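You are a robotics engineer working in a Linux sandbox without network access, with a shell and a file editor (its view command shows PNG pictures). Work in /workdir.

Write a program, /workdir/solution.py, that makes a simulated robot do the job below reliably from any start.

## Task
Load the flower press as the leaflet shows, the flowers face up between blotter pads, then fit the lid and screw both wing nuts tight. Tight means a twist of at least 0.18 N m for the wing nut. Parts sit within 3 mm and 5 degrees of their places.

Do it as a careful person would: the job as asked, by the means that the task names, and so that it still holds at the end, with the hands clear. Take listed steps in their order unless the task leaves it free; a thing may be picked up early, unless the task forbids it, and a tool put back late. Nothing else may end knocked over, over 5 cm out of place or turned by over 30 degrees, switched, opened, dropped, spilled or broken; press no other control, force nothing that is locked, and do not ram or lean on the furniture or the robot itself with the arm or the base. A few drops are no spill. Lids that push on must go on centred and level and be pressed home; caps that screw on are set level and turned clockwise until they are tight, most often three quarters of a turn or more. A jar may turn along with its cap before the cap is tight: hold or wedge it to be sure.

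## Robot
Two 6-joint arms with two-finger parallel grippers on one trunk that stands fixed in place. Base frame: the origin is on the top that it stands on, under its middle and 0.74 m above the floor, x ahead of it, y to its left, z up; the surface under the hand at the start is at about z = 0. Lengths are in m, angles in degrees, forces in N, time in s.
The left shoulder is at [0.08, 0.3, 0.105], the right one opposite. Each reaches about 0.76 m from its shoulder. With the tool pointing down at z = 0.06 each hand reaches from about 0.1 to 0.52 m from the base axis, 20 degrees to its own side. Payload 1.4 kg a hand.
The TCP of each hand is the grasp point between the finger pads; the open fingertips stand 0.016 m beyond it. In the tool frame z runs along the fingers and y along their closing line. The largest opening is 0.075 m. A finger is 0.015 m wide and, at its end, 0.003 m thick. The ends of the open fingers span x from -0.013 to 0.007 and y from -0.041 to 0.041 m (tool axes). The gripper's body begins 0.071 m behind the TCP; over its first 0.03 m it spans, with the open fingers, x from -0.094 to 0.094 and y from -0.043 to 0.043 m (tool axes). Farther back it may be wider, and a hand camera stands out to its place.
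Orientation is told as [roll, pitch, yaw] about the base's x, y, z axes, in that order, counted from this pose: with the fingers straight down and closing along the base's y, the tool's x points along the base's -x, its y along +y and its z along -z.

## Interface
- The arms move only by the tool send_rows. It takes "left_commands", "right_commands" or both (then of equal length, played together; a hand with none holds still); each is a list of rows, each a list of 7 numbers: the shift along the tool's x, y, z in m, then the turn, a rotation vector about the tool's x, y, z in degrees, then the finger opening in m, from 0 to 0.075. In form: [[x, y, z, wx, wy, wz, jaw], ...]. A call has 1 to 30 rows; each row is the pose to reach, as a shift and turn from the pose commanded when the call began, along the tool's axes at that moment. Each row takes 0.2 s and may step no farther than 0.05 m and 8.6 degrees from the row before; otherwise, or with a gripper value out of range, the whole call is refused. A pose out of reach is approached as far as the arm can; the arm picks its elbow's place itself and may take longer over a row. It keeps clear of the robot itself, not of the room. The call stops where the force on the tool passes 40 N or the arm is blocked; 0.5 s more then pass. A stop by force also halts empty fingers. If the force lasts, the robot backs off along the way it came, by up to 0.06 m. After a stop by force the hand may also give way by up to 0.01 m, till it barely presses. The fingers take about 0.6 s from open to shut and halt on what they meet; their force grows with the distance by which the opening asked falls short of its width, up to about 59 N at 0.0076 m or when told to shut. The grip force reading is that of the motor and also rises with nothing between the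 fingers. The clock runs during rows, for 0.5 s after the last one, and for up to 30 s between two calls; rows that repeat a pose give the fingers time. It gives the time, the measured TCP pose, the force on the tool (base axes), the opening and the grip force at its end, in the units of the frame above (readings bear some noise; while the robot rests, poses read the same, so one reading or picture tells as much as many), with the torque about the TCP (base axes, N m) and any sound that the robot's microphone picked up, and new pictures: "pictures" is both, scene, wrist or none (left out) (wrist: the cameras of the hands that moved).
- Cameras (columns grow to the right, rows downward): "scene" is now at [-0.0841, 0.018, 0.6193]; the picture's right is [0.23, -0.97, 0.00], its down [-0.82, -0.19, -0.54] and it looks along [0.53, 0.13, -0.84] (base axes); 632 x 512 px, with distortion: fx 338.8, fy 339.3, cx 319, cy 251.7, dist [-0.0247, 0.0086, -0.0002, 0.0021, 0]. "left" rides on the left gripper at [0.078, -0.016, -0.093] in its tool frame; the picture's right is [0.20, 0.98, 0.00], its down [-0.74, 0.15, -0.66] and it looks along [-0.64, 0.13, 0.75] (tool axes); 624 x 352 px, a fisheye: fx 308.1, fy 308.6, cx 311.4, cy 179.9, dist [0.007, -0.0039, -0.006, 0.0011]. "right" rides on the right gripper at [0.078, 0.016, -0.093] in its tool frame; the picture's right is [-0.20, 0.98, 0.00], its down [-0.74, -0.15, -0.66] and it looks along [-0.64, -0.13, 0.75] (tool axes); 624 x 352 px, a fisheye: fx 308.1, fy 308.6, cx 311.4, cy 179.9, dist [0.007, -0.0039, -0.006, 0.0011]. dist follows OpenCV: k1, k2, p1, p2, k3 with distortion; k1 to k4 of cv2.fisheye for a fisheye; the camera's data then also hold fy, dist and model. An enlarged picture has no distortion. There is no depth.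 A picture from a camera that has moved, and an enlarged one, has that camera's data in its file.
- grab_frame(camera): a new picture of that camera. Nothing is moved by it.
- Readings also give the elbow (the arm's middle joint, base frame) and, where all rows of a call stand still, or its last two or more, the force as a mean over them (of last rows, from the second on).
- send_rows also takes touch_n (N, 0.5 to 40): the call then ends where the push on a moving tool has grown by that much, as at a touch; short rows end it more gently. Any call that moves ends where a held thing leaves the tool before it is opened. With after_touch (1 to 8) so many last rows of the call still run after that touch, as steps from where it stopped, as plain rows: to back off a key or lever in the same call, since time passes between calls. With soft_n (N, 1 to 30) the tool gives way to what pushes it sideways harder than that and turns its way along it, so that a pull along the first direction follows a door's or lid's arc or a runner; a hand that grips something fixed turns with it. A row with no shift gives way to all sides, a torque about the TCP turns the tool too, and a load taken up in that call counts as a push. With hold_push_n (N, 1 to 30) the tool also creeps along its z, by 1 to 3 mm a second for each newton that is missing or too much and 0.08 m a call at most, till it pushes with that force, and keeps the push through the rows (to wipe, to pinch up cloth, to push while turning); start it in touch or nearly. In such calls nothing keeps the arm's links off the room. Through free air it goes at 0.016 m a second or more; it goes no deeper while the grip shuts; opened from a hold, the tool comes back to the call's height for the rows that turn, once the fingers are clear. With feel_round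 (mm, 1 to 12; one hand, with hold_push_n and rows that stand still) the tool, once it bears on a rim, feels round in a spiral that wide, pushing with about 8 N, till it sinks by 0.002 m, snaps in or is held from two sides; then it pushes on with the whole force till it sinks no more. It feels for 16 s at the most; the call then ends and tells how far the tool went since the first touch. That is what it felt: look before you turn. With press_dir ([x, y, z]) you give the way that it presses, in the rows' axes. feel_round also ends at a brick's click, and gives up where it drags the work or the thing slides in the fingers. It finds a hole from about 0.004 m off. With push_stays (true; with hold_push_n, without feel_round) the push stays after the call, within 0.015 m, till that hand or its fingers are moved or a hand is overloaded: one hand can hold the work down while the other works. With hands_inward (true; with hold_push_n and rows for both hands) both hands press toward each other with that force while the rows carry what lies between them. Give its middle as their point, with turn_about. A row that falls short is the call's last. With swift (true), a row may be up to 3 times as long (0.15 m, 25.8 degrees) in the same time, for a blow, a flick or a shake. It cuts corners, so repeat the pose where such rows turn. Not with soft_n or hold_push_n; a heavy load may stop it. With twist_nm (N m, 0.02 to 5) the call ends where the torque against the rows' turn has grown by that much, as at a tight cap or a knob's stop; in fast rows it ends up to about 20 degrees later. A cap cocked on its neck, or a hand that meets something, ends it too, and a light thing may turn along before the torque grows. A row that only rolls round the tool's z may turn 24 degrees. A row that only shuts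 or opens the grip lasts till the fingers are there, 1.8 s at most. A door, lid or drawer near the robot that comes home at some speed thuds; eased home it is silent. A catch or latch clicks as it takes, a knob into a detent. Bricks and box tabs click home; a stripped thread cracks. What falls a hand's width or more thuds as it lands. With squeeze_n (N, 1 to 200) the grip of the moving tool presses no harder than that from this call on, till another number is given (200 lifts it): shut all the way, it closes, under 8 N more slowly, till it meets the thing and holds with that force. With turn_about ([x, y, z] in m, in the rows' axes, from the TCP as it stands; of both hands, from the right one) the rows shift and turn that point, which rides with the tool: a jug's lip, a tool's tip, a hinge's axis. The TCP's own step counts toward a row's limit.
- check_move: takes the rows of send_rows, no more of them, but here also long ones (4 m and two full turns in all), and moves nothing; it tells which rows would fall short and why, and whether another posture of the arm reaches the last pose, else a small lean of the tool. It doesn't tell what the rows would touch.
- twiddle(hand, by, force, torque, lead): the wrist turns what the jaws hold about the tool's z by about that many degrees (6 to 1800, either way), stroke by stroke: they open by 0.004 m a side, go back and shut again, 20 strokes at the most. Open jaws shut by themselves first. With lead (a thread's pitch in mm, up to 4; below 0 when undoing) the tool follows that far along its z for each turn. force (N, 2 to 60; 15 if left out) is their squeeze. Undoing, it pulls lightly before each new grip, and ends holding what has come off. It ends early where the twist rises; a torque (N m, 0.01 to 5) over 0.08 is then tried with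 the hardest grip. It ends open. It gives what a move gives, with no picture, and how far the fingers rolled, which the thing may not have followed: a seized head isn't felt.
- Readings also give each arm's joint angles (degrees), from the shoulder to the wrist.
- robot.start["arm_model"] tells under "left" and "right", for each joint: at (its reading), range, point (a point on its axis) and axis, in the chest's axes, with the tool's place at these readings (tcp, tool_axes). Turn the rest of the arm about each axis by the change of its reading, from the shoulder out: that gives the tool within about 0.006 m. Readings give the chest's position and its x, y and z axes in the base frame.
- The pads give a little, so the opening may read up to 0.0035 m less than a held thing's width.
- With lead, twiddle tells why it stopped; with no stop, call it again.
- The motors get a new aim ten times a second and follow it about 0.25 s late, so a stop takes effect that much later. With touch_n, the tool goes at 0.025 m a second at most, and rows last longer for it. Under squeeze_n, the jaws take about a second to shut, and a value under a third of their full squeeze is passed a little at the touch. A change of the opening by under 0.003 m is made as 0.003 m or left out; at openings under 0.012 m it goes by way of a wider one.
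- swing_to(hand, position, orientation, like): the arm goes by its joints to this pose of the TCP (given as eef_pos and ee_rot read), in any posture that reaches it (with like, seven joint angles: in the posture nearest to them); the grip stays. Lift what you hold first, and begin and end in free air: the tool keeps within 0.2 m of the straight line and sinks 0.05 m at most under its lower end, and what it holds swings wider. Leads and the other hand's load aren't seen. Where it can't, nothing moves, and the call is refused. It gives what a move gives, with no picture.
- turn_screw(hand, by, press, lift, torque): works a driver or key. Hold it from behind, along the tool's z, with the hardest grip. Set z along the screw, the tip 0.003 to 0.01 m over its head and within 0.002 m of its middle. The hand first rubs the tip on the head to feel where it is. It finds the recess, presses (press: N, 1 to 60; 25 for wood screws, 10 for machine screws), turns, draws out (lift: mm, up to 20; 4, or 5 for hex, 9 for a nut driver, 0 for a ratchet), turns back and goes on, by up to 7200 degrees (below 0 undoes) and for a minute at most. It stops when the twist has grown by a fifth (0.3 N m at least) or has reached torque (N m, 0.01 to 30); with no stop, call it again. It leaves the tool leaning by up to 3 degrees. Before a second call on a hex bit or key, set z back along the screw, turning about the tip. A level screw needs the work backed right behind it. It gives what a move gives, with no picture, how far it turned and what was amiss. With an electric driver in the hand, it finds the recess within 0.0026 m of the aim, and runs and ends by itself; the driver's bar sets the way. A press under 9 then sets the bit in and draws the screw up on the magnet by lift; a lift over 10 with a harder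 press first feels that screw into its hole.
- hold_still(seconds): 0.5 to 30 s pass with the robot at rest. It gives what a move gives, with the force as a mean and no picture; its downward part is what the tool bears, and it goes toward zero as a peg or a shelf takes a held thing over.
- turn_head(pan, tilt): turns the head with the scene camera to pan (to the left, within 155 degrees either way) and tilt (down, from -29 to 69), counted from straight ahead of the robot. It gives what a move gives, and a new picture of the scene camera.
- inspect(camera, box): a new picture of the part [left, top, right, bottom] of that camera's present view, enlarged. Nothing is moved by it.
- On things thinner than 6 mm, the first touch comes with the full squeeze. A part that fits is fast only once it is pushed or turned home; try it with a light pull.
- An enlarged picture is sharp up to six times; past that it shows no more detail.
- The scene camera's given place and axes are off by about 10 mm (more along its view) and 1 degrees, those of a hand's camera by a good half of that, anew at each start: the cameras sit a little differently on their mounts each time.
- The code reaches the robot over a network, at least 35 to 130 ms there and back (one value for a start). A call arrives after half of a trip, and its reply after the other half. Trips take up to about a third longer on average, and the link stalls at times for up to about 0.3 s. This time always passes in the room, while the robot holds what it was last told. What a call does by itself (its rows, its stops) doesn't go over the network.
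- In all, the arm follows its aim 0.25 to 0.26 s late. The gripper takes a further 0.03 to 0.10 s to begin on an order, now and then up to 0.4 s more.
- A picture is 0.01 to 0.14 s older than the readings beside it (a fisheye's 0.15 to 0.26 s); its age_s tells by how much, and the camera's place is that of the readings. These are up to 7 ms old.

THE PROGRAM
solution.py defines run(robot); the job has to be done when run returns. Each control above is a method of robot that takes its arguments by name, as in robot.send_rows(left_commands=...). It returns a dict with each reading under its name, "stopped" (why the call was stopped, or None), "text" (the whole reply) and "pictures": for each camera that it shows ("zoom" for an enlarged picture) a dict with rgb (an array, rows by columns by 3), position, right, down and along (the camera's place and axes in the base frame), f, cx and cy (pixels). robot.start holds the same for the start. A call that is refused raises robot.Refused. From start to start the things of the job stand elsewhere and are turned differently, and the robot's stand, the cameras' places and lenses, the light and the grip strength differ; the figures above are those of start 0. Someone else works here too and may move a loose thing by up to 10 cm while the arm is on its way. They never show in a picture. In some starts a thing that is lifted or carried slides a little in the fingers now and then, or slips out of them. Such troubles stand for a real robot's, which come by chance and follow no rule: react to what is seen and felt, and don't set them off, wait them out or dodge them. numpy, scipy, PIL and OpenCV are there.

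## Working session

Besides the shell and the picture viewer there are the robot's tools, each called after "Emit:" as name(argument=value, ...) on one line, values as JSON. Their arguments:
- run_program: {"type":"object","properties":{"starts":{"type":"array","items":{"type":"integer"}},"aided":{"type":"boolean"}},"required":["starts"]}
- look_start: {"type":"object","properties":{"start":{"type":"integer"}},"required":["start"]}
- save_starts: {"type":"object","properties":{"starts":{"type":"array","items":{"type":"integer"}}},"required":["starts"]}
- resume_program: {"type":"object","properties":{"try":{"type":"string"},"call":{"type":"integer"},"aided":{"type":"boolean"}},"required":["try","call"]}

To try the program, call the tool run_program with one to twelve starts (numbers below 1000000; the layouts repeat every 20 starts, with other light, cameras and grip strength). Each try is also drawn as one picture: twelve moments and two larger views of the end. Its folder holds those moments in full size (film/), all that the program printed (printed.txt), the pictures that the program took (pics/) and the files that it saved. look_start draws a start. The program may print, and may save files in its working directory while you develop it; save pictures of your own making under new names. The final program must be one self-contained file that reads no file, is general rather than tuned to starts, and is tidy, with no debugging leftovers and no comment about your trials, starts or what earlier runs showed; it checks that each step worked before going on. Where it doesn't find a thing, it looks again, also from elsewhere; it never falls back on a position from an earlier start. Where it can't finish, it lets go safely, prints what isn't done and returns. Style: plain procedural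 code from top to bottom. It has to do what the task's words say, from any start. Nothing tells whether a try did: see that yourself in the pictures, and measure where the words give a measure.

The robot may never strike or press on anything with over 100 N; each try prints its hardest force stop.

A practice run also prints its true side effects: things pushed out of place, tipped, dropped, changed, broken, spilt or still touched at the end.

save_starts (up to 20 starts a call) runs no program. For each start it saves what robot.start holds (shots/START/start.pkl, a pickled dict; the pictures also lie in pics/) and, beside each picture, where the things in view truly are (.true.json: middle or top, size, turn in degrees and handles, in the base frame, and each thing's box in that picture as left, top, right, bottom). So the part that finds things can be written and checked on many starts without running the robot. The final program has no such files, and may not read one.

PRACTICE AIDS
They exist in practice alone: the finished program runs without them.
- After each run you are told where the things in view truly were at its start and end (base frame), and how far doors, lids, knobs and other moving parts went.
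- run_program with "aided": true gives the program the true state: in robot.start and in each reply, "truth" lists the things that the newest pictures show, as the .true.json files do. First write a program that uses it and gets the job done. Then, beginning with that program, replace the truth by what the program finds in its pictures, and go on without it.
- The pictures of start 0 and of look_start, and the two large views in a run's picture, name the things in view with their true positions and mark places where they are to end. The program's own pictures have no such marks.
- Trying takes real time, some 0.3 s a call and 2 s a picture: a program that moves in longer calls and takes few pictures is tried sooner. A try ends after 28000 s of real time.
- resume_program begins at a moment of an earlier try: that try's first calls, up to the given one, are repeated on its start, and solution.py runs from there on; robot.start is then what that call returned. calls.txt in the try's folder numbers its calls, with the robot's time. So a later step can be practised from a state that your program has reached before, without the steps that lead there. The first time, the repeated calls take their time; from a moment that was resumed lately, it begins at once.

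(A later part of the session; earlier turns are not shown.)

```bash
cd /workdir && ls && wc -l src/*.py
```

```text
__pycache__
build.sh
core.py
dev.py
devrun.py
dv.py
fit0.py
kin.py
lint.py
mont.py
pics
plot.py
runs
shots
show.py
solution.py
src
start0
tmp
    56 src/00_head.py
    80 src/10_geom.py
   345 src/20_arm.py
   138 src/30_cam.py
   147 src/40_edges.py
   190 src/45_small.py
   211 src/50_calib.py
   231 src/55_bench.py
   222 src/60_slabs.py
   206 src/70_flowers.py
   356 src/80_nuts.py
    63 src/90_run.py
  2245 total
```

```bash
cd /workdir && cat src/00_head.py src/10_geom.py src/20_arm.py
```

```text
"""Loads the flower press as its leaflet shows, fits the lid and screws both wing nuts tight.

The arms' readings are off by some degrees, so the program first calibrates arms and cameras on the
parts, whose shapes it knows. The left hand then does the work at the press; the right hand passes
it the flowers that lie beyond its reach.
"""
from types import SimpleNamespace as Bag

import cv2
import numpy as np
from scipy.ndimage import gaussian_filter1d, map_coordinates
from scipy.optimize import least_squares, nnls
from scipy.spatial import cKDTree
from scipy.spatial.transform import Rotation

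DEG = np.pi / 180
UP = np.array([0.0, 0.0, 1.0])

# The kit, in metres. Slabs are given as half length, half width and thickness.
LAYERS = ("yellow", "purple", "pink")
SLAB = {"base": (0.105, 0.040, 0.015), "pad": (0.100, 0.028, 0.006), "lid": (0.105, 0.029, 0.012)}
BOARD_TOP = 0.008
RESTING_TOP = {"base": 0.023, "pad": 0.022, "lid": 0.020}
BOLT_X, BOLT_R, BOLT_TOP, HOLE_R = 0.083, 0.003, 0.096, 0.0042
SPOT_PITCH, SPOT_R = 0.048, 0.02075
FLOWER_R, FLOWER_H, HEART_R, HEART_Z = 0.019, 0.009, 0.0052, 0.0073
FLOWER_RINGS, BACK_RINGS = ((0.0194, 0.002), (0.01825, 0.0058)), ((0.0105, 0.009), (0.012, 0.007))
HUB_R, HUB_H, WING_HALF = 0.0073, 0.0085, 0.0015
WING = ((0.0074, 0.0018), (0.0134, 0.0045), (0.0165, 0.0131), (0.0163, 0.0166), (0.010, 0.0181), (0.0061, 0.0099))

# The robot.
JOINTS = [0, 1, 3, 4, 5, 6]
TIP = 0.016
FINGER_END = (0.0055, 0.002)
WRIST = (-0.0445, 0.0, -0.166)
HAND_CORNERS = np.array([(0, 0, TIP), (-0.094, 0, -0.071), (0.094, 0, -0.071)])
OPEN, FLOWER_JAW, NUT_JAW, WING_JAW = 0.075, 0.054, 0.046, 0.06
TRAVEL_Z = 0.128

# Friction and play are mastered by bringing each joint to rest from the same side, the way of RUN_UP.
RUN_UP = np.array([1.0, 1.0, 1.0, -1.0, 1.0, 1.0])
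LEAD = np.array([0.7, 0.6, 0.5, 0.5, 0.8, 1.0]) * DEG
SHORT = np.array([0.03, 0.08, 0.05, 0.05, 0.05, 0.05]) * DEG
SIDEWAYS = np.array([True, False, False, False, True, True])

job = Bag()


class Trouble(Exception):
    """A step that could not be done."""


class Mishap(Exception):
    """An attempt that went wrong and may be made again."""


# ---------------------------------------------------------------- geometry

def spin(vector):
    return cv2.Rodrigues(np.array(vector, float))[0]


def spin_vector(R):
    axis = np.array([R[2, 1] - R[1, 2], R[0, 2] - R[2, 0], R[1, 0] - R[0, 1]]) / 2
    sine, cosine = np.linalg.norm(axis), (R[0, 0] + R[1, 1] + R[2, 2] - 1) / 2
    if sine < 1e-4:
        return axis if cosine > 0 else cv2.Rodrigues(np.ascontiguousarray(R))[0].ravel()
    return axis * np.arctan2(sine, cosine) / sine


def pose(R=np.eye(3), p=(0, 0, 0)):
    T = np.eye(4)
    T[:3, :3], T[:3, 3] = R, p
    return T


def inverse(T):
    return pose(T[:3, :3].T, -T[:3, :3].T @ T[:3, 3])


def apply(T, points):
    return np.asarray(points, float) @ T[:3, :3].T + T[:3, 3]


def nudged(T, twist):
    """The pose shifted, and turned about its own origin, along the base's axes."""
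    return pose(spin(twist[3:]) @ T[:3, :3], T[:3, 3] + twist[:3])


def gap(goal, T):
    return np.r_[goal[:3, 3] - T[:3, 3], spin_vector(goal[:3, :3] @ T[:3, :3].T)]


def raised(T, dz):
    return pose(T[:3, :3], T[:3, 3] + dz * UP)


def level(x, y, z, yaw):
    return pose(spin(yaw * UP), (x, y, z))


def heading(T):
    return np.arctan2(T[1, 0], T[0, 0])


def facing(T):
    """The way that a hand's camera faces."""
    return np.arctan2(-T[0, 1], T[1, 1])


def tilt(T):
    return np.arccos(min(1.0, abs(T[2, 2])))


def wrap(angle, period=2 * np.pi):
    return (angle + period / 2) % period - period / 2


def unit(v):
    return v / (np.linalg.norm(v, axis=-1, keepdims=True) + 1e-12)


def apart(a, b):
    return float(np.hypot(a[0] - b[0], a[1] - b[1]))


def squared(axes):
    U, _, V = np.linalg.svd(np.array(axes, float).T)
    return U @ V


def hand_axes(yaw, lean=0.0, roll=0.0):
    """Fingers down, the hand's camera facing along yaw; lean swings the fingertips that way."""
    return spin(yaw * UP) @ spin([0, -lean, 0]) @ spin([roll, 0, 0]) @ np.diag([-1.0, 1.0, -1.0])


# ---------------------------------------------------------------- arms

# An arm's errors: joint offsets, sag for each metre of lever, the camera's twist, the stand's shift and tilt.
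ERROR_MEAN = np.r_[np.zeros(6), np.array([1, 0, 4, 5]) * DEG, np.zeros(11)]
ERROR_SPREAD = np.r_[np.full(6, 2 * DEG), np.array([1, 1.5, 3, 3]) * DEG, np.full(3, 0.004), np.full(3, 0.8 * DEG),
                     np.full(3, 0.008), np.full(2, 1 * DEG)]
PLAY = np.array([0.2, 0, 0, 0.2, 0.2, 0.2]) * DEG


def make_arm(name, start):
    """An arm as it truly stands; its model is the arm as readings and commands take it."""
    given, chest = start["arm_model"][name], np.array(start["chest position"])
    model = Bag(zero=np.array(given["at"])[JOINTS] * DEG, points=np.array(given["point"])[JOINTS] + chest,
                axes=unit(np.array(given["axis"])[JOINTS]),
                home=pose(squared(given["tool_axes"]), np.array(given["tcp"]) + chest))
    arm = Bag(name=name, model=model, zero=model.zero, limits=np.array(given["range"])[JOINTS] * DEG,
              command=model.home, motor=model.zero.copy(), slack=np.zeros(6),
              lag=np.array([[-0.6, -1.6, -1.2, -1.0, -0.9, -1.1], [0.55, 1.1, 1.1, 1.0, 1.0, 1.1]]) * DEG,
              mount=inverse(model.home) @ camera_pose(start["pictures"][name]),
              lens=lens_of(start["pictures"][name]), jaw=OPEN, width=OPEN, tint=None, reply={}, tips=[], in_step=True,
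              parked=False, primed=False)
    set_errors(arm, ERROR_MEAN.copy())
    return arm


def stand(arm, errors):
    foot = pose(p=arm.model.points[0])
    return nudged(foot, np.r_[errors[16:21], 0]) @ inverse(foot)


def set_errors(arm, errors):
    T = stand(arm, errors)
    arm.errors, arm.home = errors, T @ arm.model.home
    arm.points, arm.axes = apply(T, arm.model.points), arm.model.axes @ T[:3, :3].T
    arm.eye = nudged(arm.mount, errors[10:16])


def chain(arm, q):
    """The tool's pose at these joint angles, and each joint's place and axis."""
    R, p, places, axes = np.eye(3), np.zeros(3), [], []
    for point, axis, turn in zip(arm.points, arm.axes, q - arm.zero):
        places.append(R @ point + p)
        axes.append(R @ axis)
        R = R @ spin(axis * turn)
        p = places[-1] - R @ point
    return pose(R, p) @ arm.home, np.array(places), np.array(axes)


def jacobian(point, places, axes):
    return np.vstack([np.cross(axes, point - places).T, axes.T])


def solve(arm, T, seed):
    """The joint angles nearest to the seed that give this pose, or None."""
    q = seed.copy()
    for _ in range(40):
        here, places, axes = chain(arm, q)
        miss = gap(T, here)
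        if np.abs(miss).max() < 2e-6:
            return q
        J = jacobian(here[:3, 3], places, axes)
        step = np.linalg.solve(J.T @ J + 1e-6 * np.eye(6), J.T @ miss)
        q += step * min(1.0, 0.4 / np.abs(step).max())
    return None


def bend(arm, q, errors):
    """By how much the links stand off their motors, play aside."""
    T, places, axes = chain(arm.model, q)
    lever = np.cross(axes[1:5], apply(T, (-0.02, 0, -0.06)) - places[1:5]) @ -UP
    return errors[:6] + np.r_[0, errors[6:10] * lever, 0]


def links(arm, motor, slack, errors):
    return motor + bend(arm, motor, errors) + PLAY * slack


def posture(arm):
    return links(arm, arm.motor, arm.slack, arm.errors)


def tool(arm):
    """Where the tool truly is."""
    return chain(arm, posture(arm))[0]


def within_limits(arm, q, margin=2.5 * DEG):
    motor = q - arm.errors[:6]
    return bool(np.all(motor > arm.limits[:, 0] + margin) and np.all(motor < arm.limits[:, 1] - margin)
                and motor[2] > 24 * DEG)


def azimuth(arm, place):
    return np.arctan2(place[1] - arm.points[0][1], place[0] - arm.points[0][0])


def reach(arm, T, margin=2.5 * DEG):
    """The elbow-up posture for a pose of the tool, or None if the arm cannot take it."""
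    wrist, camera = apply(T, [WRIST, (0.1, 0, -0.09)])
    if apart(wrist, arm.points[0]) < 0.145 + 0.2 * margin or apart(camera, arm.points[0]) < 0.075 + 0.2 * margin:
        return None
    way, sense = azimuth(arm, wrist), np.sign(arm.axes[[0, 5], 2])
    seed = np.array([way * sense[0], 0.3, 1.5, 1.3, np.pi / 2, wrap(facing(T) - way) * sense[1]])
    q = solve(arm, T, seed)
    return q if q is not None and within_limits(arm, q, margin) else None


def leaned(arm, T, most, point=(0, 0, TIP), margin=2.5 * DEG):
    """The pose, leaned outward about a point of the tool no more than the arm needs; or None."""
    pivot = apply(T, point)
    axis = unit(np.cross(pivot - arm.points[0], UP))
    for lean in np.arange(0, most + 1e-6, 1.5 * DEG):
        R = spin(axis * lean) @ T[:3, :3]
        candidate = pose(R, pivot - R @ point)
        if reach(arm, candidate, margin) is not None:
            return candidate
    return None


def read_pose(reply, name):
    roll, pitch, yaw = np.array(reply[name + "_ee_rot"]) * DEG
    return pose(hand_axes(yaw, -pitch, roll), reply[name + "_eef_pos"])


def take_reading(arm, reply):
    rough = np.array(reply[arm.name + "_joint angles"])[JOINTS] * DEG
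    picture = (reply.get("pictures") or {}).get(arm.name)
    read = camera_pose(picture) @ inverse(arm.mount) if picture else read_pose(reply, arm.name)
    motor = solve(arm.model, read, rough)
    if motor is None or np.abs(motor - rough).max() > 0.5 * DEG:
        motor = rough
    arm.slack = np.clip(arm.slack - (motor - arm.motor) / PLAY.max(), -1, 1)
    arm.motor, arm.width, arm.reply = motor, reply[arm.name + "_width"], reply


def send(arm, commands, jaws=None, **options):
    """Plays joint commands as rows, with more rows between those that lie too far apart."""
    jaws = [arm.jaw] * len(commands) if jaws is None else jaws
    steps, last, arm.parked, arm.primed = [], arm.command, False, False
    for q, jaw in zip(commands, jaws):
        T = chain(arm.model, np.clip(q, arm.limits[:, 0] + 0.1 * DEG, arm.limits[:, 1] - 0.1 * DEG))[0]
        way = gap(T, last)
        turn = spin_vector(last[:3, :3].T @ T[:3, :3])
        widest = 23 if np.linalg.norm(way[:3]) < 1e-6 and np.hypot(*turn[:2]) < 1e-5 else 8.4
        count = int(max(np.linalg.norm(way[:3]) / 0.048, np.linalg.norm(turn) / (widest * DEG))) + 1
        steps += [(nudged(last, way * k / count), jaw) for k in range(1, count + 1)]
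        last = T
    for first in range(0, len(steps), 30):
        rows, begin = [], arm.command
        for T, jaw in steps[first:first + 30]:
            local = inverse(arm.command) @ T
            rows.append([float(v) for v in (*local[:3, 3], *spin_vector(local[:3, :3]) / DEG, jaw)])
        extra = {k: v for k, v in options.items() if k != "pictures" or first + 30 >= len(steps)}
        reply = job.robot.send_rows(**{arm.name + "_commands": rows}, **extra)
        arm.command, arm.jaw = T, jaw
        take_reading(arm, reply)
        if reply["stopped"] or any("out of reach" in key for key in reply):
            arm.command = nearest_on_way([begin] + [T for T, _ in steps[first:first + 30]], read_pose(reply, arm.name))
            arm.in_step = False
            return False
    return True


def nearest_on_way(way, T):
    """Where a stop leaves the command: on the rows' line, as far along as the tool got."""
    poses = [nudged(a, gap(b, a) * share) for a, b in zip(way, way[1:]) for share in np.linspace(0, 1, 11)]
    return min(poses, key=lambda P: np.linalg.norm(gap(P, T) * [1, 1, 1, 0.1, 0.1, 0.1]))


def get_in_step(arm):
    """After a stop, makes sure of the commanded pose by naming it outright. It needs free air."""
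    if not arm.in_step:
        T = chain(arm.model, arm.motor + lag_along(arm, 0))[0]
        angles = Rotation.from_matrix(T[:3, :3] @ hand_axes(0)).as_euler("xyz", degrees=True)
        try:
            take_reading(arm, job.robot.swing_to(hand=arm.name, position=T[:3, 3].tolist(), orientation=angles.tolist()))
            arm.command, arm.in_step = T, True
        except job.robot.Refused:
            pass


def motor_for(arm, q, direction):
    """The motor angles that bring the links to q, coming along the direction."""
    return q - bend(arm, q - arm.errors[:6], arm.errors) + PLAY * direction


def lag_along(arm, direction):
    """How far a command must lead its motor to overcome friction; midway for a joint at rest."""
    return arm.lag.mean(0) + direction * (arm.lag[1] - arm.lag[0]) / 2


def commands_for(arm, path):
    """Joint commands that make the links follow a path in spite of friction and play."""
    commands, at, motor, direction = [], posture(arm), arm.motor, np.zeros(6)
    for q in path:
        moves = np.abs(q - at) > 0.08 * DEG
        direction = np.where(moves, np.sign(q - at), direction)
        motor = np.where(moves, motor_for(arm, q, direction), motor)
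        at = np.where(moves, q, at)
        commands.append(motor + lag_along(arm, direction))
    return commands, motor, direction


def route(arm, start, goal, step):
    """Postures from one to another, with the tool on a straight line."""
    a, b = chain(arm, start)[0], chain(arm, goal)[0]
    count = int(max(np.linalg.norm(b[:3, 3] - a[:3, 3]) / step, np.abs(goal - start).max() / (7.5 * DEG))) + 1
    path = []
    for share in np.arange(1, count + 1) / count:
        rough = start + share * (goal - start)
        q = solve(arm, pose(chain(arm, rough)[0][:3, :3], a[:3, 3] + share * (b[:3, 3] - a[:3, 3])), rough)
        path.append(q if q is not None and within_limits(arm, q, 1.5 * DEG) else rough)
    return path


def run_up(arm, q):
    """Commands that back every joint off and bring it to q from the same side as always."""
    motor = motor_for(arm, q, RUN_UP)
    back = motor - RUN_UP * 0.9 * DEG + lag_along(arm, -RUN_UP)
    end = motor + lag_along(arm, RUN_UP)
    ramp = [end - RUN_UP * short * DEG for short in (0.9, 0.6, 0.3, 0, 0, 0)]
    return [back, back] + ramp + [motor + lag_along(arm, 0)], motor


def learn_lag(arm, motor, direction, rate):
    miss = np.clip(motor - arm.motor, -0.5 * DEG, 0.5 * DEG)
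    arm.lag[0] += rate * miss * (direction < 0)
    arm.lag[1] += rate * miss * (direction > 0)


def posture_for(arm, T):
    q = reach(arm, T, 1.2 * DEG)
    if q is None:
        raise Mishap("the %s hand cannot reach %s" % (arm.name, T[:3, 3].round(3)))
    return q


def play(arm, commands, jaw=None, **options):
    if not send(arm, commands, None if jaw is None else [jaw] * len(commands), **options):
        raise Mishap(arm.reply["stopped"] or "the %s hand fell short" % arm.name)


def move(arm, goals, step=0.035, exact=False, **options):
    """Takes the tool through these poses. An exact move ends with a run-up, which needs free air."""
    path, q = [], posture(arm)
    for T in goals:
        goal = posture_for(arm, T)
        path += route(arm, q, goal, step)
        q = goal
    if exact:
        ending, motor = run_up(arm, q)
        play(arm, commands_for(arm, path[:-1])[0] + ending, **options)
        arm.slack, arm.primed = -RUN_UP, True
        learn_lag(arm, motor, RUN_UP, 0.6)
    else:
        commands, motor, direction = commands_for(arm, path)
        play(arm, commands + [commands[-1]] * 2 + [motor + lag_along(arm, 0)], **options)


def above(arm, goal, rise):
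    """A pose over the goal from which every joint comes to it the way of the run-up."""
    q = posture_for(arm, goal)
    lead = RUN_UP * (q - posture_for(arm, raised(goal, rise)))
    return chain(arm, q - RUN_UP * np.maximum(lead, LEAD))[0]


def glide(arm, way):
    """Turns the joints on by these angles the way of the run-up, first those that move the tool sideways."""
    way = np.where(way > 0.04 * DEG, way, 0)
    motor, commands = arm.motor, []
    for part in (way * SIDEWAYS, way * ~SIDEWAYS) if way.max() > DEG else (way,):
        motor, last = motor + RUN_UP * part, np.minimum(part, 0.9 * DEG)
        shares = np.linspace(1, 0, int(np.ceil((part - last).max() / DEG)) + 1)[1:]
        shorts = [last + share * (part - last) for share in shares]
        shorts += [np.minimum(last, short * DEG) for short in (0.6, 0.3) if short * DEG < last.max()] + [0, 0, 0]
        commands += [motor + lag_along(arm, RUN_UP * (part > 0)) - RUN_UP * short for short in shorts]
    play(arm, commands + [motor + lag_along(arm, 0)])
    arm.primed = True
    if np.abs(motor - arm.motor).max() < 0.7 * DEG:
        learn_lag(arm, motor, RUN_UP * (way > 0), 0.4)


def approach(arm, goal, tolerance, rise=0.012, point=(0, 0, TIP), span=0.02):
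    """Brings a point that rides with the tool down to its goal; span is the lever on which yaw counts."""
    weights, work, q = np.array([1, 1, 0.7, 0.015, 0.015, span]), pose(p=point), posture_for(arm, goal)
    for attempt in range(5):
        if attempt or not arm.primed or min(RUN_UP * (q - posture(arm))) < -0.05 * DEG:
            lift = goal[2, 3] + rise - tool(arm)[2, 3]
            move(arm, [raised(tool(arm), lift)] * int(lift > 0.004) + [above(arm, goal, rise)], 0.006, exact=True)
        step = RUN_UP * (motor_for(arm, q, RUN_UP) - arm.motor) - SHORT
        for glides in range(6):
            glide(arm, step)
            T, places, axes = chain(arm, posture(arm))
            miss = weights * gap(goal @ work, T @ work)
            dbg("   glide", (step / DEG).round(2), mm(miss / weights))
            if miss[2] < (-0.003 if glides else -0.007):
                raise Mishap("the hand has landed on something")
            if np.linalg.norm(miss) < tolerance:
                return
            J = weights[:, None] * jacobian((T @ work)[:3, 3], places, axes) * RUN_UP
            step = nnls(np.vstack([J, np.diag([0.03, 0.06, 0.06, 0.02, 0.015, 0.005])]), np.r_[miss, np.zeros(6)])[0]
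            step[step < 0.045 * DEG] = 0
            if np.linalg.norm(J @ step - miss) > min(0.8 * np.linalg.norm(miss), 1.2 * tolerance):
                break
        if np.linalg.norm(miss) < tolerance * (1.25 + 0.25 * attempt):
            return
    raise Mishap("the hand would not come to its place")


def way_up(arm, T, z):
    """Poses that lift the tool to a height; straight up for as long as the arm can."""
    radial = (T[:3, 3] - arm.points[0]) * [1, 1, 0]
    easier, pull, way = unit(radial) * np.sign(0.25 - np.linalg.norm(radial)), 0.0, []
    for dz in np.linspace(0, z - T[2, 3], max(0, int((z - T[2, 3]) / 0.028 + 0.85)) + 1)[1:]:
        for more in np.arange(0, 0.12, 0.008):
            lifted = pose(T[:3, :3], T[:3, 3] + dz * UP + (pull + more) * easier)
            if reach(arm, lifted) is not None:
                way, pull = way + [lifted], pull + more
                break
    return way


def travel(arm, goal, height=None, **options):
    """Goes up, across and down to the goal."""
    height = job.travel_z if height is None else height
    move(arm, way_up(arm, tool(arm), height) + way_up(arm, goal, height)[::-1] + [goal], **options)


def set_jaw(arm, opening, **options):
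    """Opens or shuts the fingers with the arm at rest."""
    take_reading(arm, job.robot.send_rows(**{arm.name + "_commands": [[0.0] * 6 + [opening]] * 2}, **options))
    arm.jaw = opening
    return arm.width


def park(arm):
    """Takes the hand to its own side, out of the scene camera's way."""
    side = np.sign(arm.points[0][1])
    x, y = arm.points[0][:2] + ((0.10, 0.20) if side > 0 else (0.22, -0.10))
    goal = pose(hand_axes(35 * DEG if side > 0 else 0), (x, y, job.travel_z))
    if not arm.parked:
        travel(arm, goal, step=0.04)
        arm.parked = True
```

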